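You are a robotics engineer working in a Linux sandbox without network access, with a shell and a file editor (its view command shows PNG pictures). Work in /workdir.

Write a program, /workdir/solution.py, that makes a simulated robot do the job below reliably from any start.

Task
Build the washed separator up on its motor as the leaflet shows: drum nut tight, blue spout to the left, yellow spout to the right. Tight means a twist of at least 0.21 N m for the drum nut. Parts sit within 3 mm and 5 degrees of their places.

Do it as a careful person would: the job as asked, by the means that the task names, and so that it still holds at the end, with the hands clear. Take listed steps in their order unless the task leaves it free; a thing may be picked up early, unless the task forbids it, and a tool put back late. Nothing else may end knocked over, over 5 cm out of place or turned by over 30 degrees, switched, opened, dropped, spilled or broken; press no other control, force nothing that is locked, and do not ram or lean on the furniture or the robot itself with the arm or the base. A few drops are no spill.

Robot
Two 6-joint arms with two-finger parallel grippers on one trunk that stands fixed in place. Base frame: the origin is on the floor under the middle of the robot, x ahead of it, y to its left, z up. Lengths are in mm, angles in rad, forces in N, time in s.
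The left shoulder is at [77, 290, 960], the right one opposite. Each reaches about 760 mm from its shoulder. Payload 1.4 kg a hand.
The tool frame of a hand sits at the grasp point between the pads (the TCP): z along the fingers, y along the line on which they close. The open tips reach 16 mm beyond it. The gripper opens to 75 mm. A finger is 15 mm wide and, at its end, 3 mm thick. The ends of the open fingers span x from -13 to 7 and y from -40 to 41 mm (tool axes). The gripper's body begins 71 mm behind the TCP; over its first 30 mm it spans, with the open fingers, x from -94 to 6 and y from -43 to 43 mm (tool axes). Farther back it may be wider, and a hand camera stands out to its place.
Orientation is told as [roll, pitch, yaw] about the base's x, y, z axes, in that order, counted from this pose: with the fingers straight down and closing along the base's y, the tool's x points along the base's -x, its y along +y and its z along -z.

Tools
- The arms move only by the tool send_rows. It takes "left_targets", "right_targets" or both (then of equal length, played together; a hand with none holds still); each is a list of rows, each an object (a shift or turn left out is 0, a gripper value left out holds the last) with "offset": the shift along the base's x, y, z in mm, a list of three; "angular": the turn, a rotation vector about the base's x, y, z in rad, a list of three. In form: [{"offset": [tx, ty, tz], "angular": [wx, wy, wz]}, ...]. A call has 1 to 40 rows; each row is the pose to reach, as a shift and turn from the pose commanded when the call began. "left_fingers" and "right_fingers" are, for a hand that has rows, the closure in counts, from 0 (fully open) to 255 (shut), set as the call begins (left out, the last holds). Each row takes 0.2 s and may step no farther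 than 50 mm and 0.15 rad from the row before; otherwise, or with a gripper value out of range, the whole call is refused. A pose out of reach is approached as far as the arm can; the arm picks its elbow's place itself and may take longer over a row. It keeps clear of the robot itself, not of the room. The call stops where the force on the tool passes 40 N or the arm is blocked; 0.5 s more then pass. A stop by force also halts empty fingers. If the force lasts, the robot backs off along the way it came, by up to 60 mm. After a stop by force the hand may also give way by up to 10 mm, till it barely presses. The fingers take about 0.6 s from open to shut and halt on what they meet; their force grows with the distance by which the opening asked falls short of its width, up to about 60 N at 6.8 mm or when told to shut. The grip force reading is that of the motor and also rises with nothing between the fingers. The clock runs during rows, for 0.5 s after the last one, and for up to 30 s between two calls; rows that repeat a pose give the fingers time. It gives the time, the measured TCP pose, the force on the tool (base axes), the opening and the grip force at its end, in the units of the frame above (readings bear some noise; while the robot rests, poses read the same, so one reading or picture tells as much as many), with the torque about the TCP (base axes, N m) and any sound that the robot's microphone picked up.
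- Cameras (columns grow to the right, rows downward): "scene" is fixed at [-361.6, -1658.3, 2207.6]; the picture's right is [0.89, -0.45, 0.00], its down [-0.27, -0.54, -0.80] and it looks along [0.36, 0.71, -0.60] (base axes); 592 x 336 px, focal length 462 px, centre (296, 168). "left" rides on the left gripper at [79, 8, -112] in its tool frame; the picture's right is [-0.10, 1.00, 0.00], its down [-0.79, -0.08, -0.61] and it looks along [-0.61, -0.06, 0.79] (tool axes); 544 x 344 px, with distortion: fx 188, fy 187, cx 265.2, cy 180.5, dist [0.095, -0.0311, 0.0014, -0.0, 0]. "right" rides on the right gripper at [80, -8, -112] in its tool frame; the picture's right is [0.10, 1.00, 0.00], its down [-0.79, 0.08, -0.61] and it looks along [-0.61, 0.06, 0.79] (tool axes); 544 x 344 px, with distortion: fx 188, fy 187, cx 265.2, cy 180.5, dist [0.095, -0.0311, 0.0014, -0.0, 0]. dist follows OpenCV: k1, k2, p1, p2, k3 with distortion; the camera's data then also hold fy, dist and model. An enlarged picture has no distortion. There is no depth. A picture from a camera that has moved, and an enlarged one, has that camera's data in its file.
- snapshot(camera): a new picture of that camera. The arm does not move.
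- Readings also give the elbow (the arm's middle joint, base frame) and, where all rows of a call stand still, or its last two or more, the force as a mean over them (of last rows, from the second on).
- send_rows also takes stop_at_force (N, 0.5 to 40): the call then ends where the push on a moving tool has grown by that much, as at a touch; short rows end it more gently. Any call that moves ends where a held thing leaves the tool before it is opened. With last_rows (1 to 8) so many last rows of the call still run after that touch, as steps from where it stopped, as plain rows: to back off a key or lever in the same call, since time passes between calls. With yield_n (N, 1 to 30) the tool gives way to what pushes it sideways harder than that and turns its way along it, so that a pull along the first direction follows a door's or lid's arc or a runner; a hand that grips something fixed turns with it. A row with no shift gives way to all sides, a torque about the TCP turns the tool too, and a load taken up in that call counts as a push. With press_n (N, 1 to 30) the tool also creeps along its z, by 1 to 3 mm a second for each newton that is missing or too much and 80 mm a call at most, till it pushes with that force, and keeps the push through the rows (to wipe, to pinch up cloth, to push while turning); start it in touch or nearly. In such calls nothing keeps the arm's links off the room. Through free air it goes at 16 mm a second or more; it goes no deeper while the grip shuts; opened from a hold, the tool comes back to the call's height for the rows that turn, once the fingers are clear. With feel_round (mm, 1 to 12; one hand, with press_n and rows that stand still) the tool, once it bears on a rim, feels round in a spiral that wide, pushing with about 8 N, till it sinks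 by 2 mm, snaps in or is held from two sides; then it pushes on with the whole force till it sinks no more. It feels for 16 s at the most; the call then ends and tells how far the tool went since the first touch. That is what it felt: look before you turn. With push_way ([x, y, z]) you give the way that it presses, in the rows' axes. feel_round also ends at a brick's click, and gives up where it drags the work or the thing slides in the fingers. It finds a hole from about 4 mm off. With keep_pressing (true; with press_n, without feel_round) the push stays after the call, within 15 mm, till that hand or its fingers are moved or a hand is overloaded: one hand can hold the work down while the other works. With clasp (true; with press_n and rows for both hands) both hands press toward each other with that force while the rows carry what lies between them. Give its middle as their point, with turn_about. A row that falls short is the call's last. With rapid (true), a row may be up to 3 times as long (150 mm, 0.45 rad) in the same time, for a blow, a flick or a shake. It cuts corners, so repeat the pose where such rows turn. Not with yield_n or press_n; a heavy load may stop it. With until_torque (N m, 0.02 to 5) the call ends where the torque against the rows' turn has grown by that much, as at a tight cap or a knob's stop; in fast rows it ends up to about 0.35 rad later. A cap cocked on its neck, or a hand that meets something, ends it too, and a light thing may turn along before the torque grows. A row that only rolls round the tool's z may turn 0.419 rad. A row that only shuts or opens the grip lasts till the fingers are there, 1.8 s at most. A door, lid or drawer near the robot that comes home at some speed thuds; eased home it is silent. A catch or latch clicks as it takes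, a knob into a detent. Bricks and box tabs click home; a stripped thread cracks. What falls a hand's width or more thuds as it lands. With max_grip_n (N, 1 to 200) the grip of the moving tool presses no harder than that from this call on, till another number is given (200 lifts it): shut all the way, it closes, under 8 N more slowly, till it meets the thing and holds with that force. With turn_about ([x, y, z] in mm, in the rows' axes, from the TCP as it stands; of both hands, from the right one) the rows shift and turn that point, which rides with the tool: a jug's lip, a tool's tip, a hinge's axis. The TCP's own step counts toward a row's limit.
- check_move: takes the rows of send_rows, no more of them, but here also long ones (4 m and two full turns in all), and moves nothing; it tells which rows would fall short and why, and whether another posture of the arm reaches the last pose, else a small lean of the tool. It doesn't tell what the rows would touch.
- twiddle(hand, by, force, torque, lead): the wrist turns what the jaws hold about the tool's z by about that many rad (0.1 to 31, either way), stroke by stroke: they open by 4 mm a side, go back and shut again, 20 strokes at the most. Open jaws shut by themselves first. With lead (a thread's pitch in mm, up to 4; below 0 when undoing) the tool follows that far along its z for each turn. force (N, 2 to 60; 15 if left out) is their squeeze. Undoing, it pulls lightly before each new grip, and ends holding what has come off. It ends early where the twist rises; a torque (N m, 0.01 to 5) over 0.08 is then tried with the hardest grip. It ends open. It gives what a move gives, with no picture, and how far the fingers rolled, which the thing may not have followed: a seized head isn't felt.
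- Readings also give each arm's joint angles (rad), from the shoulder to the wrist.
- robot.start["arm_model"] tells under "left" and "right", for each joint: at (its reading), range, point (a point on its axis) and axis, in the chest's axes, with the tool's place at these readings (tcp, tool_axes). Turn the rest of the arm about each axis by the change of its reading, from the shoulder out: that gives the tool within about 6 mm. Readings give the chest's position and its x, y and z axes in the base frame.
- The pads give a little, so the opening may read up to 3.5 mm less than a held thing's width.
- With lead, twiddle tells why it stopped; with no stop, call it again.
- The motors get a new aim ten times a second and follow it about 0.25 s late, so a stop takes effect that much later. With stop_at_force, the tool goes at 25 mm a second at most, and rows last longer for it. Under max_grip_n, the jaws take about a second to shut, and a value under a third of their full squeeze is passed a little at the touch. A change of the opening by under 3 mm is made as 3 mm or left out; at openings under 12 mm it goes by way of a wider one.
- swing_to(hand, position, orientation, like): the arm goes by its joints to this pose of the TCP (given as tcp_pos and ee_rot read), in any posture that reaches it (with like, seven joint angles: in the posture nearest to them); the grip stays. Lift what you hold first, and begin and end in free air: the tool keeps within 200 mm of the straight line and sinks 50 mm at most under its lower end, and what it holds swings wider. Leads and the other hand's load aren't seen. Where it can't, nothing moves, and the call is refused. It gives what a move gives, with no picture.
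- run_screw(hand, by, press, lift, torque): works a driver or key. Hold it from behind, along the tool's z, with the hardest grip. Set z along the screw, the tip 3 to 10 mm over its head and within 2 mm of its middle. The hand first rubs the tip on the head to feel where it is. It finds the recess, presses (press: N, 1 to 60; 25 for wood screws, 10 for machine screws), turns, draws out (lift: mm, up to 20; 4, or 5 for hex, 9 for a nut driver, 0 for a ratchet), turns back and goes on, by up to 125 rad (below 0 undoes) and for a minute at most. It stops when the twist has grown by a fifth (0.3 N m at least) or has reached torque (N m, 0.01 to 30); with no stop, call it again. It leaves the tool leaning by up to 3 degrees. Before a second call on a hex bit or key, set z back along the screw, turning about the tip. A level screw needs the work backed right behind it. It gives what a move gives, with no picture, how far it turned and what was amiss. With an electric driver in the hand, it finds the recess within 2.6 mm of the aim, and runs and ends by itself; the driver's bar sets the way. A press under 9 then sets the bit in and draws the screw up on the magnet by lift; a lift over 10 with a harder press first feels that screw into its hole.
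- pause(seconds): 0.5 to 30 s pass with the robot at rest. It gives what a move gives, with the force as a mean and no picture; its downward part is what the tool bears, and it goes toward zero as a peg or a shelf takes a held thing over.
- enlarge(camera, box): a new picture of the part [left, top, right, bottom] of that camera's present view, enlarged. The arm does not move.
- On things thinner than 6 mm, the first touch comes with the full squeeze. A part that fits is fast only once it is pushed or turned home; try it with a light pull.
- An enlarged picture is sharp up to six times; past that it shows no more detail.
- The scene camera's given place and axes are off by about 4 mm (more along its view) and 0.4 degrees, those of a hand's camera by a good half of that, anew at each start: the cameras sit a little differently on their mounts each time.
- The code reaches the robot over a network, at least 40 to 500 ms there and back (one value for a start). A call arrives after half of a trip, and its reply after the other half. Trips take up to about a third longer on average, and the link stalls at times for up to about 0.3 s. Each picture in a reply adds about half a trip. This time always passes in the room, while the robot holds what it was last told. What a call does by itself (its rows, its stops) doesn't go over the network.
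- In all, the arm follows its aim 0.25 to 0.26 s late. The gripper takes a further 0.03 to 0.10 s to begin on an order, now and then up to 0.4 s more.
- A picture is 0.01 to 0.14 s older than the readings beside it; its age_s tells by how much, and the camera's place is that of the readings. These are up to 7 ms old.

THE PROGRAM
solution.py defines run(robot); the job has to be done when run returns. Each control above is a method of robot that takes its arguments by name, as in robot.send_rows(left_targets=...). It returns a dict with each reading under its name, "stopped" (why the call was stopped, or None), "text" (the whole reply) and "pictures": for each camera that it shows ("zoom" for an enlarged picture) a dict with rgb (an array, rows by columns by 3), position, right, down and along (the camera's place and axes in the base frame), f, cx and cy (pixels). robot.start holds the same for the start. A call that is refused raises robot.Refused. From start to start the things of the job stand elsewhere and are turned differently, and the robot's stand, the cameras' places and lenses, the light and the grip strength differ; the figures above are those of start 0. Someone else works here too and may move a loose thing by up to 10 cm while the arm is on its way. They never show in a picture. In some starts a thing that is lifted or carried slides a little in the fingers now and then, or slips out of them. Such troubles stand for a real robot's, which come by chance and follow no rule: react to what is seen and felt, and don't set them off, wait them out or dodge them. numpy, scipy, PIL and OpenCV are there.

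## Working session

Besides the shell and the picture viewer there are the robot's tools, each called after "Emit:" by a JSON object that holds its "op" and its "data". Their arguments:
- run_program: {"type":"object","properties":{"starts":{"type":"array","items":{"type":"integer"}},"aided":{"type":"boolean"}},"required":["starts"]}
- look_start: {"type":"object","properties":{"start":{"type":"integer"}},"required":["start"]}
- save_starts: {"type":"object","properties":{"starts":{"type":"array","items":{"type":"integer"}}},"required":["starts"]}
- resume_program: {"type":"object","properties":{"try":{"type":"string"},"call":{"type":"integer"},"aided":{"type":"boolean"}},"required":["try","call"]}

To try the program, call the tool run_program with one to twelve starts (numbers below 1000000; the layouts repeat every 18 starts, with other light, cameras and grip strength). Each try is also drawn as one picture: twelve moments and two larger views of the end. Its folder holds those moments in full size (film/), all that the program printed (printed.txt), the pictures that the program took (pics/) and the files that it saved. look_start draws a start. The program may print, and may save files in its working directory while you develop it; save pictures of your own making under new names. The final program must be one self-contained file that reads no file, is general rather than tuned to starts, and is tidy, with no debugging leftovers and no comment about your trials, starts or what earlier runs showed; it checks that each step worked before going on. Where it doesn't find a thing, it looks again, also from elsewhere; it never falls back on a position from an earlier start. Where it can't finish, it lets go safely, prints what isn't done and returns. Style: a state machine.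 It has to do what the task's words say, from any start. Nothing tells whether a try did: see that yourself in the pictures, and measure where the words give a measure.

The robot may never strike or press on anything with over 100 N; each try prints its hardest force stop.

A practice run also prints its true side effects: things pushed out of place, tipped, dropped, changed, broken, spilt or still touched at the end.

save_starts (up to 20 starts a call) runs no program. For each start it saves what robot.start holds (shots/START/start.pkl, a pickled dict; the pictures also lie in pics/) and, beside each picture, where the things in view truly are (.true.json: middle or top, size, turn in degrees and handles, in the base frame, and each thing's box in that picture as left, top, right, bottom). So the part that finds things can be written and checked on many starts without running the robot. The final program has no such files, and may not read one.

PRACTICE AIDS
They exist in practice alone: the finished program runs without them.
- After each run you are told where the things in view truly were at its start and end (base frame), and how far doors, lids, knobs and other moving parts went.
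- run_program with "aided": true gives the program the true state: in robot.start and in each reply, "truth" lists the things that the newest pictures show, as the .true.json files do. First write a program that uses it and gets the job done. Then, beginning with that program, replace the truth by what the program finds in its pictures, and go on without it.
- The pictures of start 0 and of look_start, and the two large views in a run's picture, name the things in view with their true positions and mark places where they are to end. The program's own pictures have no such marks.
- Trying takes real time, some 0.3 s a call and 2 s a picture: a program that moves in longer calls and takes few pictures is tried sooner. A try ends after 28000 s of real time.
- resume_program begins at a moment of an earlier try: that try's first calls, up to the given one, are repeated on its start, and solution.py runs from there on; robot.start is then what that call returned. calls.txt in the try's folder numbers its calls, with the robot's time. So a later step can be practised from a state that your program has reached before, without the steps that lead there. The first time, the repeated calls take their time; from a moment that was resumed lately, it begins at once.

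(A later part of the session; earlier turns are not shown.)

```bash
cd /workdir && ls && wc -l src/*.py && cat src/a_geo.py src/ba_parts.py
```

```text
__pycache__
cal1.py
cal2.py
cal3.py
dev.py
f1.py
f2.py
geom.py
gm.py
kin.py
lg.sh
lib.py
m1.py
m2.py
m3.py
meas.py
mont.py
p1.py
p2.py
pics
resume.json
rs.py
runs
shots
solution.py
src
start0
t1.py
t2.py
v
vis.py
  159 src/a_geo.py
  357 src/b_vis.py
  135 src/ba_parts.py
  119 src/c_cal.py
  209 src/d_arm.py
  296 src/e_plan.py
  215 src/f_find.py
  242 src/g_job.py
 1732 total
import cv2
import numpy as np
from scipy.sparse.csgraph import dijkstra
from scipy.spatial import Delaunay
from scipy.spatial.distance import cdist
from scipy.spatial.transform import Rotation

# Lengths are in mm and angles in rad. A hand's attitude is the identity with the fingers straight
# down and the camera on the robot's side; "hand axes" are the base axes carried along with it.
HANDS = ('left', 'right')
UP = np.array([0., 0., 1.])
FLAT = np.array([1., 1., 0.])
LEVEL = np.eye(3)
DEG = np.pi / 180


class Trouble(Exception):
    """A step did not work."""


def norm(v):
    return np.linalg.norm(v, axis=-1)


def unit(v):
    return v / (norm(v)[..., None] + 1e-12)


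def wrap(angle):
    return (angle + np.pi) % (2 * np.pi) - np.pi


def bearing(v):
    return np.arctan2(v[..., 1], v[..., 0])


def about(axis, angle):
    """Rotation matrices about the x, y or z axis (0, 1, 2)."""
    angle = np.asarray(angle, float)
    i, j = (axis + 1) % 3, (axis + 2) % 3
    m = np.zeros(angle.shape + (3, 3))
    m[..., axis, axis] = 1
    m[..., i, i] = m[..., j, j] = np.cos(angle)
    m[..., j, i] = np.sin(angle)
    m[..., i, j] = -m[..., j, i]
    return m


def turn(vector):
    vector = np.asarray(vector, float)
    return Rotation.from_rotvec(vector.reshape(-1, 3)).as_matrix().reshape(vector.shape + (3,))


def turn_vector(matrix):
    return Rotation.from_matrix(matrix).as_rotvec()


def swing(a, b):
    """The shortest rotation from direction a to direction b."""
    axis = np.cross(a, b)
    return turn(unit(axis) * np.arctan2(norm(axis), np.dot(a, b)))


def apply(matrix, v):
    return (matrix @ np.asarray(v, float)[..., None])[..., 0]


def inverse(matrix):
    return np.swapaxes(matrix, -1, -2)


def attitude(yaw, pitch):
    """Fingers leaning by pitch from straight down toward the bearing yaw, jaws level."""
    return about(2, yaw) @ about(1, -np.asarray(pitch, float))


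def lean(rot):
    return np.arccos(np.clip(rot[2, 2], -1, 1))


# ---------------------------------------------------------------- the arms' kinematics

UPPER_ARM = np.array([0., 0., 264.])
FOREARM = np.array([245., 0., 60.])
SHOULDER = np.array([20., 0., 0.])
WRIST = np.array([0., 0., -74.])
TOOL = np.array([-44., 0., -166.3])
JOINT_LOW = np.array([-2.0, -1.0, 0.55, -1.53, -1.53, -2.05])
JOINT_HIGH = np.array([2.0, 2.05, 2.75, 1.53, 1.53, 2.05])
LINK_MASS = (1.24, 0.85, 0.46, 0.35, 0.8)


def chain(q):
    """TCP, attitude, joint points and joint axes, from the foot of the arm."""
    q = np.moveaxis(q, -1, 0)
    plane = about(2, q[0])
    shoulder = apply(plane, SHOULDER)
    elbow = shoulder + apply(plane @ about(1, q[1]), UPPER_ARM)
    cuff = elbow + apply(plane @ about(1, q[1] + q[2] - np.pi / 2), FOREARM)
    pitched = plane @ about(1, q[1] + q[2] + q[3] - np.pi)
    wrist = cuff + apply(pitched, WRIST)
    rot = pitched @ about(0, q[4]) @ about(2, q[5])
    side = plane[..., 1]
    return (wrist + apply(rot, TOOL), rot, [0 * shoulder, shoulder, elbow, cuff, wrist, wrist],
            [plane[..., 2], side, side, side, pitched[..., 0], rot[..., 2]])


def joints_for(pos, rot):
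    """The elbow-up joint angles for a pose; a pose out of reach gives a stretched elbow."""
    wrist = pos - apply(rot, TOOL)
    yaw = bearing(wrist)
    back = about(2, -yaw)
    m = back @ rot
    pitch = np.arctan2(m[..., 0, 2], m[..., 2, 2])
    cuff = apply(back, wrist) - apply(about(1, pitch), WRIST) - SHOULDER
    a, b = norm(UPPER_ARM), norm(FOREARM)
    bend = np.arccos(np.clip((norm(cuff) ** 2 - a * a - b * b) / (2 * a * b), -1, 1))
    lift = np.arctan2(cuff[..., 0], cuff[..., 2]) - np.arctan2(b * np.sin(bend), a + b * np.cos(bend))
    elbow = bend + np.arctan2(FOREARM[2], FOREARM[0])
    return np.stack([yaw, lift, elbow, pitch + np.pi - lift - elbow,
                     -np.arcsin(np.clip(m[..., 1, 2], -1, 1)),
                     np.arctan2(m[..., 1, 0], m[..., 1, 1])], -1)


def joint_room(q):
    return np.minimum(q - JOINT_LOW, JOINT_HIGH - q).min(-1)


def gravity_torques(q):
    _, rot, p, axes = chain(q)
    centres = [(p[1] + p[2]) / 2, (p[2] + p[3]) / 2, 0.4 * p[3] + 0.6 * p[4] + 30 * axes[4], p[4],
               p[4] + apply(rot, [-8, 0, -70])]
    torques = np.zeros(q.shape)
    for j in range(1, 6):
        arm = sum(m * (c - p[j]) for m, c in zip(LINK_MASS[j - 1:], centres[j - 1:]))
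        torques[..., j] = 9.81e-3 * (arm[..., 0] * axes[j][..., 1] - arm[..., 1] * axes[j][..., 0])
    return torques


# How a real arm departs from its readings. Each error has a usual value and a spread.
ZERO, GIVE, FOOT_TILT, FOOT_SHIFT, CAMERA_SHIFT, CAMERA_TURN = (
    slice(0, 6), slice(6, 12), slice(12, 15), slice(15, 18), slice(18, 21), slice(21, 24))
USUAL = np.r_[np.zeros(6), np.array([0, .04, 0, .45, .7, 0]) * DEG, np.zeros(12)]
SPREAD = np.r_[np.array([.6, 1, 1.2, 3.5, 1.5, 2.5, 0, .03, .08, .3, .4, 0, .5, .9, 0]) * DEG,
               12, 3, 2.5, 1.4, 1.4, 1.4, np.full(3, .2 * DEG)]
PLAY_BY_MOTION = np.array([.1, 0, 0, 0, .03, .03]) * DEG
PLAY_BY_WEIGHT = np.array([0, 0, 0, .06, .06, .06]) * DEG


def joint_errors(errors, torques, slack):
    return (errors[..., ZERO] + errors[..., GIVE] * torques
            + PLAY_BY_WEIGHT * np.tanh(torques / 0.03) - PLAY_BY_MOTION * slack)


def true_pose(errors, q, torques, slack):
    """Where the hand really is, from the nominal foot, at the read joint angles q."""
    pos, rot, _, _ = chain(q + joint_errors(errors, torques, slack))
    tilt = turn(errors[..., FOOT_TILT])
    return apply(tilt, pos) + errors[..., FOOT_SHIFT], tilt @ rot


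# ---------------------------------------------------------------- the separator's parts

class Grip:
    """How a part is held: the pads' point `pad` (x, z in hand axes) meets it at this height, on
    its axis or, with an offset, on its wall. The jaws come with a gap on each side."""

    def __init__(self, height, width, gap, force, pad=(0, -9), offset=0.0):
        self.height, self.width, self.force, self.offset = height, width, force, offset
        self.opening = width + 2 * gap
        self.pad = np.array([pad[0], 0., pad[1]])

    def hand_place(self, foot, rot, side):
        """The TCP for a hand with this attitude on an upright part with its foot there."""
        return foot + self.height * UP + side * self.offset * rot[..., 1] - apply(rot, self.pad)


class Kind:
    """A sort of part. Heights are those of its foot over the table: rest where it is laid out,
    clear where it passes over what takes it, mouth where it begins to engage, seat when home.
    It goes onto another kind, is let go `drop` over its seat, and lifted by `lift` to get it free."""

    def __init__(self, name, shape, grip, onto, rest, clear, mouth, seat, drop=0.0, lift=25.0, tube=None):
        self.name, self.shape, self.grip, self.onto, self.tube = name, shape, grip, onto, tube
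        self.rest, self.clear, self.mouth, self.seat, self.drop, self.lift = rest, clear, mouth, seat, drop, lift

    def depth(self):
        """How far the fingertips go down beside it."""
        return self.shape.top - self.grip.height + 9


def spout_shape(colour, top):
    return Shape([(40, 0), (51, 0), (51, 6), (58, 6), (58, top), (51.9, top), (51.9, 7.4), (41, 7.4), (41, 15), (40, 15)],
                 colour, [(58, top, 0, 1), (51.87, top, 0, 1), (58, 6, 0, .6)], [(58, 6, 58, top, .5)],
                 [(55, top), (58, top / 2 + 3), (51.8, top - 8)])


MOTOR = Kind('motor', Shape(
    [(0, 0), (76, 0), (76, 8.7), (67, 8.7), (58, 86), (58, 106), (51.9, 106), (51.9, 86), (13.7, 86), (13.7, 87.5),
     (5, 87.5), (5, 98), (3.7, 100), (0, 100)], 'pale',
    [(58, 106, 0, 1), (51.89, 106, 0, 1), (13.68, 87.57, 0, 1), (76.1, 0.7, 0, .5), (51.9, 85.9, 0, .3)],
    [(58, 88, 58, 106, 1)], [(55, 106), (35, 86), (58, 95), (71, 8.7)]), None, None, rest=0, clear=0, mouth=0, seat=0)
BASE = Kind('drum base', Shape(
    [(0, 0), (35, 0), (35, 17.5), (29.65, 17.5), (29.65, 19), (26.5, 19), (14.5, 32), (14.5, 33.7), (9, 33.7), (9, 81),
     (7.4, 83), (5.9, 83), (5.9, 45), (0, 45)], 'pale',
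    [(35, 17.5, 1, 1), (29.65, 17.5, 0, .3), (14.48, 33.7, 0, .7), (5.86, 83, -1, 1.5), (7.44, 83, 0, .7)],
    [(9, 34, 9, 80, 1)], [(32.3, 17.5), (21, 25), (11.8, 33.7)]),
    Grip(60, 18, 10, 60), MOTOR, rest=0, clear=116, mouth=100, seat=87.5)
RING = Kind('rubber ring', Shape(
    [(31, 2), (32.5, 0.4), (34, 2), (32.5, 3.6)], 'black',
    [(32.35, 2, -1, 1, 2), (32.35, 2, 1, 1, -2)], patches=[(32.5, 4)]),
    Grip(2, 4, 5, 12, (-1.5, -12), 32.5), BASE, rest=20, clear=180, mouth=125, seat=105, drop=12)
DISC = Kind('cone disc', Shape(
    [(27.7, 0), (29, 0), (14.6, 16.35), (9.7, 16.35), (9.7, 15.4), (14.1, 15.4)], 'pale',
    [(29, 0, 0, 1), (14.6, 16.35, 0, .6), (9.7, 16.35, 0, 1)], [(29, 0, 14.6, 16.35, 1)], [(22, 8), (12, 16.35)]),
    Grip(0.3, 58, 6, 20, (-1.5, -12)), BASE, rest=20, clear=179, mouth=155, seat=107, drop=14, lift=32)
DIVIDER = Kind('dividing disc', Shape(
    [(27.7, 0), (29, 0), (14.6, 16.35), (13.5, 16.35), (13.5, 26.7), (9.65, 26.7), (9.65, 15.4), (14.1, 15.4)], 'red',
    [(29, 0, 0, 1), (13.47, 26.7, 0, 1), (9.62, 26.7, 0, 1), (13.47, 16.3, 0, .5)], [(29, 0, 14.6, 16.35, 1)],
    [(22, 8), (11.6, 26.7)]),
    Grip(25, 27, 8, 30, (-1, -11)), BASE, rest=20, clear=179, mouth=155, seat=125, drop=2, lift=32)
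COVER = Kind('drum cover', Shape(
    [(31, 0), (34.5, 0), (34.5, 19.5), (17.5, 38.75), (17.5, 48), (9.7, 48), (9.7, 39), (14, 39), (31, 19)], 'pale',
    [(34.5, 19.5, 1, 1), (17.5, 48, 1, 1), (9.7, 48, -1, 1), (17.5, 38.75, 0, .6)],
    [(34.5, 19.5, 17.5, 38.75, .7), (34.5, 1, 34.5, 19.5, .7), (17.5, 39, 17.5, 48, .7)], [(26, 29.2), (13.6, 48)]),
    Grip(47, 35, 8, 60, (-1, -11)), BASE, rest=0, clear=179, mouth=131.5, seat=109)
NUT = Kind('drum nut', Shape(
    [(9.2, 0), (16, 0), (16, 10), (15, 11), (9.2, 11)], 'brass',
    [(15.45, 11, 1, 1), (9.33, 11, -1, 1.5)], patches=[(12.2, 11)], rough=0.55),
    Grip(9, 32, 8, 60, (-1, -11)), BASE, rest=0, clear=178, mouth=170.5, seat=157)
SKIM_SPOUT = Kind('blue spout', spout_shape('blue', 34), Grip(27, 6, 7, 60, offset=55), MOTOR,
                  rest=0, clear=180, mouth=106, seat=100, tube=np.pi / 2)
CREAM_SPOUT = Kind('yellow spout', spout_shape('yellow', 50), Grip(43, 6, 7, 60, offset=55), SKIM_SPOUT,
                   rest=0, clear=180, mouth=134, seat=128, tube=-np.pi / 2)
CHAMBER = Kind('float chamber', Shape(
    [(0, 0), (51, 0), (51, 6), (58, 6), (58, 10.2), (29.5, 10.2), (29.5, 43), (26.8, 43), (26.8, 9), (0, 9)], 'pale',
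    [(58, 10.2, 0, 1), (29.53, 43, 0, 1), (26.79, 43, 0, 1), (58, 6, 0, .5)], [(29.5, 11, 29.5, 43, .3)],
    [(50, 10.2), (38, 10.2), (28.2, 43)]),
    Grip(30, 59, 8, 60), CREAM_SPOUT, rest=0, clear=188, mouth=178, seat=172)
FLOAT = Kind('float', Shape(
    [(0, 0), (23.5, 0), (23.5, 9), (22, 10.6), (6, 10.6), (6, 21), (5, 22), (0, 22)], 'orange',
    [(23.5, 8.8, 0, 1), (23.5, 1.1, 0, 1), (6.05, 10.6, 0, .5), (5.7, 21.2, 0, .3)], patches=[(19, 10.6), (12, 10.6)]),
    Grip(20, 12, 6, 25, (-1, -11)), CHAMBER, rest=0, clear=224, mouth=215, seat=181, drop=6)
BOWL = Kind('milk bowl', Shape(
    [(6, 0), (30, 0), (30, 12), (58, 15), (73, 26), (81, 50), (83, 76), (85.6, 76.5), (85.6, 78), (81.5, 78), (79, 50),
     (71, 28), (57, 18), (9.5, 15), (9.5, 26.5), (6, 26.5)], 'pale',
    [(85.65, 78, 1, .7), (81.5, 78, 0, 1), (6, 26.5, -1, 1.5), (9.5, 26.5, 0, .7)],
    patches=[(83.5, 78), (20, 16), (36, 17)]),
    Grip(70, 3, 10, 60, offset=80.5), CHAMBER, rest=0, clear=226, mouth=215, seat=207)
PLUG = Kind('milk plug', Shape(
    [(0, 0), (4.5, 0), (4.5, 76), (11, 76), (11, 89), (10, 90), (0, 90)], 'green',
    [(10.85, 89.5, 0, 1), (10.8, 76.2, 0, 1)], [(4.5, 30, 4.5, 76, 1), (11, 76, 11, 89, 1)],
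    [(6, 90), (11, 83), (4.5, 50)]),
    Grip(85, 22, 8, 30), BOWL, rest=5, clear=245, mouth=233, seat=220, lift=34)
DRUM_GRIP = Grip(12, 69, 3, 60, (-1, -9))
DISC_PITCH = 3.0
LEAFLET = [BASE, RING] + 6 * [DISC] + [DIVIDER, COVER, NUT, SKIM_SPOUT, CREAM_SPOUT, CHAMBER, FLOAT, BOWL, PLUG]

# What the parts are laid out on, measured from their feet.
PEG = Shape([(0, -20), (58, -20), (58, -11), (13, -11), (9, 19.5), (0, 19.5)])
BOARD = Shape([(0, -20), (58, -20), (58, -11), (0, -11)])
STAND = Shape([(0, -5), (26, -5), (26, 19), (0, 19)])
SUPPORTS = {DISC: PEG, DIVIDER: PEG, RING: BOARD, PLUG: STAND}
RAILS = np.array([(x, y, -3, 3.5) for x in np.linspace(-36, 36, 13) for y in (-14, 14)])
TUBE = np.array([(x, 0, 18 - (x - 58) * 0.08, 11.5 - (x - 58) * 0.03) for x in np.linspace(64, 128, 7)])
LUG_EDGES = np.array([(x, side * y, 4, 0, 1, 0) for side in (1, -1) for x in (-10, 10) for y in np.linspace(80, 96, 9)])


def tube_bearing(view, body, others, reach=np.pi):
    """Where a spout's tube points, as a turn from the body's x axis, or None if it is not seen."""
    angles = np.arange(-reach, reach, 0.25 * DEG)
    line = np.c_[np.linspace(72, 126, 10), np.zeros(10), np.linspace(17, 12.5, 10)]
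    points = body.pos + line @ inverse(about(2, angles)) @ body.rot.T
    pixels = view.project(points)
    shown = view.at(view.hidden, pixels) == 0
    for other in (body, *others):
        shown &= ~other.hides(points.reshape(-1, 3), view.eye).reshape(shown.shape)
    hits = view.at(view.coloured(body.shape.colour), pixels) & shown
    middle = np.convolve(np.tile(hits.sum(1), 3), np.ones(31), 'same')[len(angles):2 * len(angles)].argmax()
    near = abs(wrap(angles - angles[middle])) < 0.25
    offsets = wrap(angles[near] - angles[middle])[:, None]
    width = hits[near].sum(0) * 0.25 * DEG * line[:, 0]
    whole = (width > 12) & (width < 45) & (shown[near] | (abs(offsets) > 15 / line[:, 0])).all(0)
    if whole.sum() < 3:
        return None
    return angles[middle] + np.median((offsets * hits[near]).sum(0)[whole] / hits[near].sum(0)[whole])


def lug_scores(view, motor, angles):
    """How well the motor's two lugs show for each turn of the motor."""
    facing = inverse(about(2, angles))
    shown = ~motor.hides(motor.pos + LUG_EDGES[:, :3], view.eye)
    edges = LUG_EDGES[shown]
    return shown.mean() * view.edge_share(motor.pos + edges[:, :3] @ facing, edges[:, 3:] @ facing, np.ones(len(edges)), 1)
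```

```bash
cd /workdir && cat src/b_vis.py src/c_cal.py
```

```text
# ---------------------------------------------------------------- round parts and how they look

# Hue and its tolerance in degrees, then the ranges of saturation and of brightness.
COLOURS = {'red': (3, 11, 0.6, 1, 0.1, 1), 'orange': (23, 12, 0.52, 1, 0.2, 1), 'yellow': (45, 14, 0.56, 1, 0.15, 1),
           'green': (128, 25, 0.45, 1, 0.08, 1), 'blue': (215, 18, 0.48, 1, 0.07, 1),
           'brass': (38, 16, 0.3, 0.9, 0.18, 1), 'pale': (0, 180, 0, 0.42, 0.25, 1), 'black': (0, 180, 0, 1, 0, 0.24)}


class Shape:
    """A solid of revolution standing on z = 0.

    profile: its (r, z) outline. rims: circles that show as edges, (r, z, side, weight), where
    side 1 means brighter inside the circle and -1 outside; a fifth number is the radius of a bead
    along the circle, whose outer (or, below 0, inner) contour shows. flanks: (r, z, r, z, weight) cones
    whose contour shows. patches: (r, z) circles that have the part's colour. rough: how far its
    true edges stray from these.
    """
    CELL = 0.25
    BORDER = 45

    def __init__(self, profile, colour=None, rims=(), flanks=(), patches=(), rough=0.2):
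        self.colour, self.rough = colour, rough
        self.profile = np.array(profile, float)
        self.rims = np.array([(*rim, 0)[:5] for rim in rims], float)
        self.flanks = np.array(flanks, float).reshape(-1, 5)
        self.patches = np.array(patches, float).reshape(-1, 2)
        self.radius, self.top = self.profile.max(0)
        self.bottom = self.profile[:, 1].min()
        self.corner = np.array([0, self.bottom - self.BORDER])
        size = (np.array([self.radius, self.top]) + self.BORDER - self.corner) / self.CELL
        air = np.ones(size[::-1].astype(int), np.uint8)
        cv2.fillPoly(air, [np.rint((self.profile - self.corner) / self.CELL).astype(np.int32)], 0)
        self.distances = cv2.distanceTransform(air, cv2.DIST_L2, 5) * self.CELL

    def distance(self, points):
        """How far the points are from the solid: 0 inside it, and BORDER at most."""
        row = np.rint((points[..., 2] - self.corner[1]) / self.CELL).astype(int)
        col = np.rint(np.hypot(points[..., 0], points[..., 1]) / self.CELL).astype(int)
        rows, cols = self.distances.shape
        return np.minimum(self.distances[np.clip(row, 0, rows - 1), np.minimum(col, cols - 1)], self.BORDER)

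    def hides(self, points, eye):
        """Which points this solid hides from the eye (both in its own frame)."""
        ray = unit(eye - points)
        a = norm(ray[:, :2]) ** 2 + 1e-9
        b = (points[:, :2] * ray[:, :2]).sum(1)
        root = np.sqrt(np.maximum(b * b - a * (norm(points[:, :2]) ** 2 - self.radius ** 2), 0))
        rise = np.where(abs(ray[:, 2]) < 1e-6, 1e-6, ray[:, 2])
        slab = (np.array([[self.bottom], [self.top]]) - points[:, 2]) / rise
        near = np.maximum(np.maximum((-b - root) / a, slab.min(0)), 1.5)
        far = np.minimum(np.minimum((root - b) / a, slab.max(0)), norm(eye - points))
        hidden = np.zeros(len(points), bool)
        k = far > near
        if not k.any():
            return hidden
        depth = near[k, None] + (far - near)[k, None] * np.linspace(0, 1, 70)
        hidden[k] = (self.distance(points[k, None] + depth[..., None] * ray[k, None]) == 0).any(1)
        return hidden

    def edges(self, eye, gap):
        """Points of the edges that the eye sees: rows of point, tangent, side and weight."""
        rows = []
        for r, z, side, weight, bead in self.rims:
            a = np.linspace(0, 2 * np.pi, int(np.clip(2 * np.pi * r / gap, 12, 170)), endpoint=False)
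            c, s, one = np.cos(a), np.sin(a), np.ones(len(a))
            points, tangents = np.c_[r * c, r * s, z * one], np.c_[-s, c, 0 * one]
            points += bead * unit(np.cross(tangents, eye - points))
            rows.append(np.c_[points, tangents, side * one, weight * one])
        for r1, z1, r2, z2, weight in self.flanks:
            k = (r1 + (r2 - r1) * (eye[2] - z1) / (z2 - z1)) / (norm(eye[:2]) + 1e-6)
            for a in bearing(eye) + np.arccos(k) * np.array([1, -1]) if abs(k) < 0.9 else ():
                low, high = apply(about(2, a), [[r1, 0, z1], [r2, 0, z2]])
                t = np.linspace(0.1, 0.9, int(np.clip(norm(high - low) / gap, 2, 50)))[:, None]
                rows.append(np.c_[low + t * (high - low), unit(high - low) + 0 * t, 0 * t, weight + 0 * t])
        rows = np.vstack(rows)
        level = abs(rows[:, 5:6]) < 1e-6
        lifted = rows[:, :3] + np.where(level, 0, 0.6) * unit(rows[:, :3] * FLAT)
        return rows[~self.hides(lifted, eye)]

    def skin(self, eye):
        """Points of the coloured patches that the eye sees."""
        a = np.linspace(0, 2 * np.pi, 14, endpoint=False)
        points = np.vstack([np.c_[r * np.cos(a), r * np.sin(a), z + 0 * a] for r, z in self.patches])
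        return points[~self.hides(points, eye)]


class Body:
    """A shape at a place."""

    def __init__(self, shape, pos, rot=LEVEL):
        self.shape, self.pos, self.rot = shape, np.array(pos, float), rot

    def local(self, points):
        return (points - self.pos) @ self.rot

    def point(self, height):
        return self.pos + height * self.rot[:, 2]

    def hides(self, points, eye):
        return self.shape.hides(self.local(points), self.local(eye))


class Stack:
    """Upright bodies on one axis, as one shape that stands where the first does."""

    def __init__(self, bodies):
        self.bodies = [Body(body.shape, body.pos - bodies[0].pos) for body in bodies]
        self.colour, self.skin, self.rough = bodies[0].shape.colour, bodies[0].shape.skin, 0.6

    def edges(self, eye, gap):
        rows = []
        for body in self.bodies:
            own = body.shape.edges(body.local(eye), gap)
            own[:, :3] += body.pos
            for other in self.bodies:
                own = own if other is body else own[~other.hides(own[:, :3], eye)]
            rows.append(own)
        return np.vstack(rows)


def mirrored(points, gap):
    return [(np.array(points, float) + [0, gap / 2, 0]) * [1, side, 1] for side in (1, -1)]


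# Convex pieces of a finger (from its pad outward) and of the gripper's body, in hand axes.
FINGER_TIP = [(-7, 0, -16), (-7, 3, -16), (6, 0, -16), (6, 2, -16), (13.5, 0, -6), (26, 0, 12),
              (26, 3, 12), (-7, 6.5, 12), (-7, 0, 12)]
FINGER_ROOT = [(26, 0, 12), (26, 3, 12), (-7, 6.5, 12), (-7, 0, 12), (-7, 23.5, 47), (-7, 25, 68),
               (-7, 0, 68), (60, 0, 64), (60, 16, 64)]
PALM = [(x, y, z) for x in (-6, 70) for y in (-44, 44) for z in (64, 100)]
FINGER_POINT = np.array([-6., 1.7, -15.5])


class View:
    """A picture with its camera's place."""

    def __init__(self, picture, eye=None, axes=None):
        self.rgb = np.asarray(picture['rgb'])
        self.image = cv2.GaussianBlur(self.rgb.astype(np.float32), (0, 0), 0.7)
        self.size = np.array(self.rgb.shape[1::-1])
        self.focal = np.array([picture['f'], picture.get('fy', picture['f'])], float)
        self.centre = np.array([picture['cx'], picture['cy']]) - 0.5
        self.distortion = picture.get('dist')
        self.eye, self.axes = camera_place(picture) if eye is None else (eye, axes)
        self.hidden = np.zeros(self.rgb.shape[:2], np.uint8)
        self.hidden[[0, 1, -2, -1]] = self.hidden[:, [0, 1, -2, -1]] = 1
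        self.maps = {}

    def project(self, points):
        c = (points - self.eye) @ self.axes
        n = c[..., :2] / np.maximum(c[..., 2:], 1.0)
        if self.distortion is not None:
            k1, k2, p1, p2 = self.distortion[:4]
            x, y = n[..., 0], n[..., 1]
            r = np.minimum(x * x + y * y, 3.2)
            gain = 1 + k1 * r + k2 * r * r
            n = np.stack([x * gain + 2 * p1 * x * y + p2 * (r + 2 * x * x),
                          y * gain + p1 * (r + 2 * y * y) + 2 * p2 * x * y], -1)
        return n * self.focal + self.centre

    def pixel_size(self, point):
        return max((point - self.eye) @ self.axes[:, 2], 40.0) / self.focal[0]

    def at(self, image, pixels):
        """The image's values at the nearest pixels."""
        p = np.clip(pixels + 0.5, 0, self.size - 1).astype(int)
        return image[p[..., 1], p[..., 0]]

    def sees(self, points):
        return self.at(self.hidden, self.project(points)) == 0

    def hide(self, solids, margin):
        """Marks what the convex solids cover, with a margin in pixels."""
        mask = np.zeros_like(self.hidden)
        for points in solids:
            pixels = np.rint(np.clip(self.project(points), -4000, 4000)).astype(np.int32)
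            cv2.fillConvexPoly(mask, cv2.convexHull(pixels), 1)
        self.hidden |= cv2.dilate(mask, np.ones((2 * margin + 1,) * 2, np.uint8))

    def coloured(self, colour):
        if colour not in self.maps:
            hue, tolerance, *ranges = COLOURS[colour]
            h, s, v = cv2.split(cv2.cvtColor(self.image / 255, cv2.COLOR_RGB2HSV))
            self.maps[colour] = ((abs((h - hue + 180) % 360 - 180) <= tolerance) & (self.hidden == 0)
                                 & (s >= ranges[0]) & (s <= ranges[1]) & (v >= ranges[2]) & (v <= ranges[3]))
        return self.maps[colour]

    def colour_share(self, colour, points):
        """The share of the shown points (last axis) that have the colour."""
        pixels = self.project(points)
        shown = (self.at(self.hidden, pixels) == 0).sum(-1)
        return self.at(self.coloured(colour), pixels).sum(-1) / np.maximum(shown, 0.4 * points.shape[-2] + 0.1)

    def edge_share(self, points, tangents, weights, blur):
        """How well lines through the points (last axis) lie on the picture's edges, 0 to 1."""
        pixels = self.project(points)
        angle = 2 * bearing(self.project(points + 0.1 * tangents) - pixels)
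        field = self.at(self.edge_map(blur), pixels)
        shown = (self.at(self.hidden, pixels) == 0) @ weights
        return (-(field[..., 0] * np.cos(angle) + field[..., 1] * np.sin(angle)) @ weights
                / np.maximum(shown, 0.6 * weights.sum() + 1e-6))

    def edge_map(self, blur):
        """Edge strength times the cosine and sine of twice the edge's angle."""
        if blur not in self.maps:
            gx, gy = (cv2.Sobel(self.image, cv2.CV_32F, *d) / 4 for d in ((1, 0), (0, 1)))
            xx, xy, yy = (gx * gx).sum(2), (gx * gy).sum(2), (gy * gy).sum(2)
            strength = np.sqrt(xx + yy) / (self.image.mean(2) + 30)
            gain = strength / (strength + 0.25) / (xx + yy + 1e-3) * (self.hidden == 0)
            self.maps[blur] = cv2.GaussianBlur(np.dstack([(xx - yy) * gain, 2 * xy * gain]), (0, 0), blur)
        return self.maps[blur]

    def nearest_edges(self, pixels, normals, sides, spread):
        """How far along each normal the likeliest edge lies, and how clear it is (0 to 1)."""
        t = np.arange(-int(2.5 * spread) - 2, int(2.5 * spread) + 2.1, 0.5)
        line = pixels[:, None] + t[:, None] * normals[:, None]
        along = 1.5 * normals[:, None, ::-1] * [1, -1]
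        colours = sum(cv2.remap(self.image, (line + k * along).astype(np.float32), None, cv2.INTER_LINEAR,
                                borderMode=cv2.BORDER_REPLICATE) for k in (-1, 0, 1)) / 3
        step = colours[:, 4:] - colours[:, :-4]
        size = norm(step)
        contrast = (size / (colours[:, 2:-2].mean(2) + 30))[:, 1:-1]
        trust = np.where(step.sum(2)[:, 1:-1] * sides[:, None] > 0, 0.3, 1.0)
        peak = (size[:, 1:-1] >= size[:, :-2]) & (size[:, 1:-1] > size[:, 2:]) & (contrast > 0.06)
        merit = peak * trust * contrast / (contrast + 0.25) * np.exp(-0.5 * (t[3:-3] / spread) ** 2)
        n, k = np.arange(len(pixels)), merit.argmax(1)
        a, b, c = size[n, k], size[n, k + 1], size[n, k + 2]
        offset = t[k + 3] + 0.25 * (a - c) / np.minimum(a - 2 * b + c, -1e-6)
        return offset, peak[n, k] * trust[n, k] * contrast[n, k] / (contrast[n, k] + 0.12)


def camera_place(picture):
    axes = np.array([picture['right'], picture['down'], picture['along']], float).T
    return np.array(picture['position'], float), Rotation.from_matrix(axes).as_matrix()


def visible_edges(view, body, others, gap):
    """The body's edge rows (own frame) that no other body hides, a gap of pixels apart."""
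    rows = body.shape.edges(body.local(view.eye), gap * view.pixel_size(body.pos))
    for other in others:
        rows = rows[~other.hides(body.pos + rows[:, :3] @ body.rot.T, view.eye)]
    return rows


def pixels_and_normals(view, body, rows):
    points = body.pos + rows[:, :3] @ body.rot.T
    pixels = view.project(points)
    tangents = unit(view.project(points + 0.1 * rows[:, 3:6] @ body.rot.T) - pixels)
    return points, pixels, tangents[:, ::-1] * [-1, 1]


class Fit(Body):
    """A body drawn onto the edges of a picture, starting from a guess.

    leeway: how far the guess may be off, in x, y, z and in lean. support and colour: the shares
    of its edges and of its skin that the picture bears out.
    The measurement and its covariance are those of the picture alone.
    """

    def __init__(self, view, guess, leeway, others=(), spread=4.0, shift=(0, 0, 0)):
        super().__init__(guess.shape, guess.pos + shift, guess.rot)
        prior = np.diag(1 / np.r_[leeway, leeway[3]] ** 2)
        moved = np.r_[shift, 0., 0.]
        self.support = self.count = self.colour = 0.0
        self.measured, self.covariance = guess, np.diag([1e4, 1e4, 1e4, 1, 1])
        blur = max(1.0, self.shape.rough / view.pixel_size(self.pos))
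        for k, width in enumerate(np.geomspace(max(spread, blur), blur, 7)):
            if k % 3 == 0:
                rows = visible_edges(view, self, others, 4)
            points, pixels, normals = pixels_and_normals(view, self, rows)
            weight = rows[:, 7] * (view.at(view.hidden, pixels) == 0)
            if weight.sum() < 8:
                return
            outward = view.project(points + 0.1 * unit(rows[:, :3] * FLAT) @ self.rot.T) - pixels
            offset, clear = view.nearest_edges(
                pixels, normals, rows[:, 6] * np.sign((outward * normals).sum(1)), width)
            motions = [*np.eye(3), *(np.cross(axis, points - self.pos) for axis in np.eye(3)[:2])]
            slope = np.stack([((view.project(points + 1e-3 * m) - pixels) * normals).sum(1) / 1e-3
                              for m in motions], 1)
            step = np.zeros(5)
            for _ in range(4):
                pull = weight * clear / (1 + ((offset - slope @ step) / (0.6 * width)) ** 2) / width ** 2
                information = slope.T @ (slope * pull[:, None])
                step = np.linalg.solve(information + prior, slope.T @ (pull * offset) - prior @ moved)
            moved += step
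            self.pos, self.rot = self.pos + step[:3], turn(np.r_[step[3:], 0]) @ self.rot
        miss = offset - slope @ step
        self.count = weight.sum()
        self.support = (weight * (clear > 0.25) * (abs(miss) < blur)).sum() / self.count
        skin = self.pos + self.shape.skin(self.local(view.eye)) @ self.rot.T
        for other in others:
            skin = skin[~other.hides(skin, view.eye)]
        self.colour = view.colour_share(self.shape.colour, skin)
        self.covariance = np.linalg.inv(information + np.diag(1 / np.array([40, 40, 40, .2, .2]) ** 2))
        free = self.covariance @ (slope.T @ (pull * miss))
        self.measured = Body(self.shape, self.pos + free[:3], turn(np.r_[free[3:], 0]) @ self.rot)


def grid(reach, step):
    """Shifts that fill the box of the given half sides."""
    axes = [np.arange(-int(r / s), int(r / s) + 1) * s for r, s in zip(reach, np.broadcast_to(step, 3))]
    return np.stack(np.meshgrid(*axes), -1).reshape(-1, 3)


def peaks(places, scores, apart, count):
    """The indices of the best places that lie apart from each other."""
    chosen, scores = [], scores.copy()
    while len(chosen) < count and np.isfinite(scores).any():
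        chosen.append(scores.argmax())
        scores[norm(places - places[chosen[-1]]) < apart] = -np.inf
    return chosen


def match(view, guess, leeway, others=()):
    """Seeks the body round the guess and fits it; the best of a few beginnings wins."""
    leeway = np.array(leeway, float)
    pixel = view.pixel_size(guess.pos)
    along = unit(guess.pos - view.eye)
    across = unit(np.cross(along, view.axes[:, 1]))
    frame = np.array([across, np.cross(along, across)])
    reach = 2.5 * norm(frame * leeway[:3])
    step = max(1.5 * pixel, reach.max() / 14)
    shifts = grid([*reach, 0], step)[:, :2] @ frame
    slack = 1 / norm(along / leeway[:3])
    shifts -= np.outer((shifts / leeway[:3] ** 2) @ along * slack ** 2, along)
    depths = grid([0, 0, 2.5 * slack], 0.035 * norm(guess.pos - view.eye))[:, 2]
    shifts = (shifts + depths[:, None, None] * along).reshape(-1, 3)
    rows = visible_edges(view, guess, others, 4)
    rows = rows[::len(rows) // 140 + 1]
    scores = view.edge_share(guess.pos + shifts[:, None] + rows[:, :3] @ guess.rot.T, rows[:, 3:6] @ guess.rot.T,
                             rows[:, 7], round(step / pixel / 2 + 0.5))
    scores *= np.exp(-0.03 * norm(shifts / leeway[:3]) ** 2)
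    fits = [Fit(view, guess, leeway, others, max(3.0, 1.2 * step / pixel), shifts[k])
            for k in peaks(shifts, scores, 2.5 * step, 4) if scores[k] >= 0.65 * scores.max()]
    return max(fits or [Fit(view, guess, leeway, others)], key=lambda fit: fit.support)


def seek(view, shape, places, count):
    """The likeliest of the places for an upright body of this shape, each with its score."""
    places = places[view.sees(places + shape.top / 2 * UP)]
    ray = view.eye - places
    bands = np.rint(np.arctan2(ray[:, 2], norm(ray * FLAT)) / 0.2)
    scores = np.zeros(len(places))
    for band in np.unique(bands):
        k = np.flatnonzero(bands == band)
        distance = np.median(norm(ray[k]))
        eye = distance * np.array([np.cos(0.2 * band), 0, np.sin(0.2 * band)])
        facing = inverse(about(2, bearing(ray[k])))
        share = view.colour_share(shape.colour, places[k, None] + shape.skin(eye) @ facing)
        k, facing, share = k[share > 0.4], facing[share > 0.4], share[share > 0.4]
        rows = shape.edges(eye, 3 * distance / view.focal[0])
        rows = rows[::len(rows) // 90 + 1]
        scores[k] = share * view.edge_share(places[k, None] + rows[:, :3] @ facing, rows[:, 3:6] @ facing,
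                                            rows[:, 7], 1)
    return [(scores[k], places[k]) for k in peaks(places, scores, 0.9 * shape.radius, count) if scores[k] > 0.06]


# ---------------------------------------------------------------- learning the arms' errors

class Posture:
    """An arm's read joint angles, with the state of the play in its gears (-1 to 1)."""

    def __init__(self, q, slack=0):
        self.q, self.slack, self.torques = q, slack, gravity_torques(q)


class Calibration:
    """Finds each arm's errors from all that its camera has seen of upright things."""
    TABLE_GUESS = (730.0, 20.0)
    WORK_POSE = np.array([340., 0., -160.])

    def __init__(self, feet, mounts):
        self.feet, self.mounts = feet, mounts
        self.scaled = {hand: np.zeros(len(SPREAD)) for hand in HANDS}
        self.table = self.TABLE_GUESS[0]
        self.landmarks = []
        self.sightings = {hand: [] for hand in HANDS}
        self.tips = {hand: [] for hand in HANDS}
        self.home = Posture(joints_for(self.WORK_POSE, LEVEL))

    def errors(self, hand):
        return USUAL + SPREAD * self.scaled[hand]

    def mount(self, hand, errors=None):
        """The camera's place and axes in hand axes."""
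        errors = self.errors(hand) if errors is None else errors
        eye, axes = self.mounts[hand]
        return eye + errors[..., CAMERA_SHIFT], axes @ turn(errors[..., CAMERA_TURN])

    def hand_pose(self, hand, posture, errors=None):
        errors = self.errors(hand) if errors is None else errors
        pos, rot = true_pose(errors, posture.q, posture.torques, posture.slack)
        return pos + self.feet[hand], rot

    def camera_pose(self, hand, posture, errors=None):
        pos, rot = self.hand_pose(hand, posture, errors)
        eye, axes = self.mount(hand, errors)
        return pos + apply(rot, eye), rot @ axes

    def joints(self, hand, pos, rot, slack=0):
        """The joint readings at which the hand truly has this pose."""
        errors = self.errors(hand)
        back = turn(-errors[FOOT_TILT])
        q = joints_for(apply(back, pos - self.feet[hand] - errors[FOOT_SHIFT]), back @ rot)
        return q - joint_errors(errors, gravity_torques(q - errors[ZERO]), slack)

    def new_landmark(self, pos):
        self.landmarks.append(np.array(pos[:2]))
        return len(self.landmarks) - 1

    def add(self, hand, view, fit, landmark, height):
        """Takes in a fit of an upright thing that stands so high over the table."""
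        ray = fit.pos - view.eye
        noise = fit.covariance + np.diag([.5, .5, .5, .2 * DEG, .2 * DEG]) ** 2
        noise[:3, :3] += np.outer(ray, ray) * 0.004 ** 2
        self.sightings[hand].append((
            view.posture.q, view.posture.slack, view.axes, fit.measured.pos - view.eye,
            fit.measured.rot[:, 2], np.linalg.inv(np.linalg.cholesky(noise)), landmark, height))

    def place(self, landmark, height):
        return np.r_[self.landmarks[landmark], self.table + height]

    def misfits(self, hand, scaled, sightings, places):
        """Weighted misfits of the sightings for each row of scaled errors, and their slopes by place."""
        q, slack, axes_then, offset, axis, whiten = sightings
        eye, axes = self.camera_pose(hand, Posture(q, slack), (USUAL + SPREAD * scaled)[:, None])
        back = axes_then @ inverse(axes)
        miss = np.concatenate([apply(back, places - eye) - offset, np.cross(axis, back[..., 2])[..., :2]], -1)
        return apply(whiten, miss), whiten[..., :3] @ back[0]

    def side_misfits(self, hand, scaled):
        """Misfits of the fingertips' images, and of a TCP that is read nearly right at work."""
        errors = USUAL + SPREAD * scaled
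        rows = [(self.hand_pose(hand, self.home, errors)[0] - self.feet[hand] - self.WORK_POSE) / 2.5]
        eye, axes = self.mount(hand, errors)
        for point, ray in self.tips[hand]:
            seen = apply(inverse(axes), point - eye)
            rows.append((seen[:, :2] - ray * seen[:, 2:]) / 0.3)
        return np.hstack(rows)

    def solve(self, rounds=2):
        n = len(SPREAD)
        size = 2 * n + 1 + 2 * len(self.landmarks)
        for _ in range(rounds):
            normal = np.diag(np.r_[np.ones(2 * n), self.TABLE_GUESS[1] ** -2, np.full(size - 2 * n - 1, 1e-5)])
            pull = np.zeros(size)
            pull[2 * n] = (self.TABLE_GUESS[0] - self.table) / self.TABLE_GUESS[1] ** 2
            for k, hand in enumerate(HANDS):
                own = slice(k * n, (k + 1) * n)
                trial = self.scaled[hand] + 1e-3 * np.eye(n + 1, n, -1)
                side = self.side_misfits(hand, trial)
                slope = (side[1:] - side[0]) / 1e-3
                normal[own, own] += slope @ slope.T
                pull[own] -= slope @ side[0] + self.scaled[hand]
                if not self.sightings[hand]:
                    continue
                data = [np.array(column) for column in zip(*self.sightings[hand])]
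                marks, heights = data[-2:]
                places = np.c_[np.array(self.landmarks)[marks], self.table + heights]
                miss, by_place = self.misfits(hand, trial, data[:-2], places)
                slope = np.zeros((len(marks), 5, size))
                slope[..., own] = np.moveaxis(miss[1:] - miss[0], 0, -1) / 1e-3
                slope[..., 2 * n] = by_place[..., 2]
                for axis in (0, 1):
                    slope[np.arange(len(marks)), :, 2 * n + 1 + 2 * marks + axis] = by_place[..., axis]
                trust = np.repeat(1 / np.sqrt(1 + norm(miss[0]) ** 2 / 12), 5)
                slope = slope.reshape(-1, size)
                normal += slope.T @ (slope * trust[:, None])
                pull -= slope.T @ (trust * miss[0].ravel())
            step = np.linalg.solve(normal, pull)
            for k, hand in enumerate(HANDS):
                self.scaled[hand] = self.scaled[hand] + step[k * n:(k + 1) * n]
            self.table += step[2 * n]
            self.landmarks = [p + d for p, d in zip(self.landmarks, step[2 * n + 1:].reshape(-1, 2))]
```

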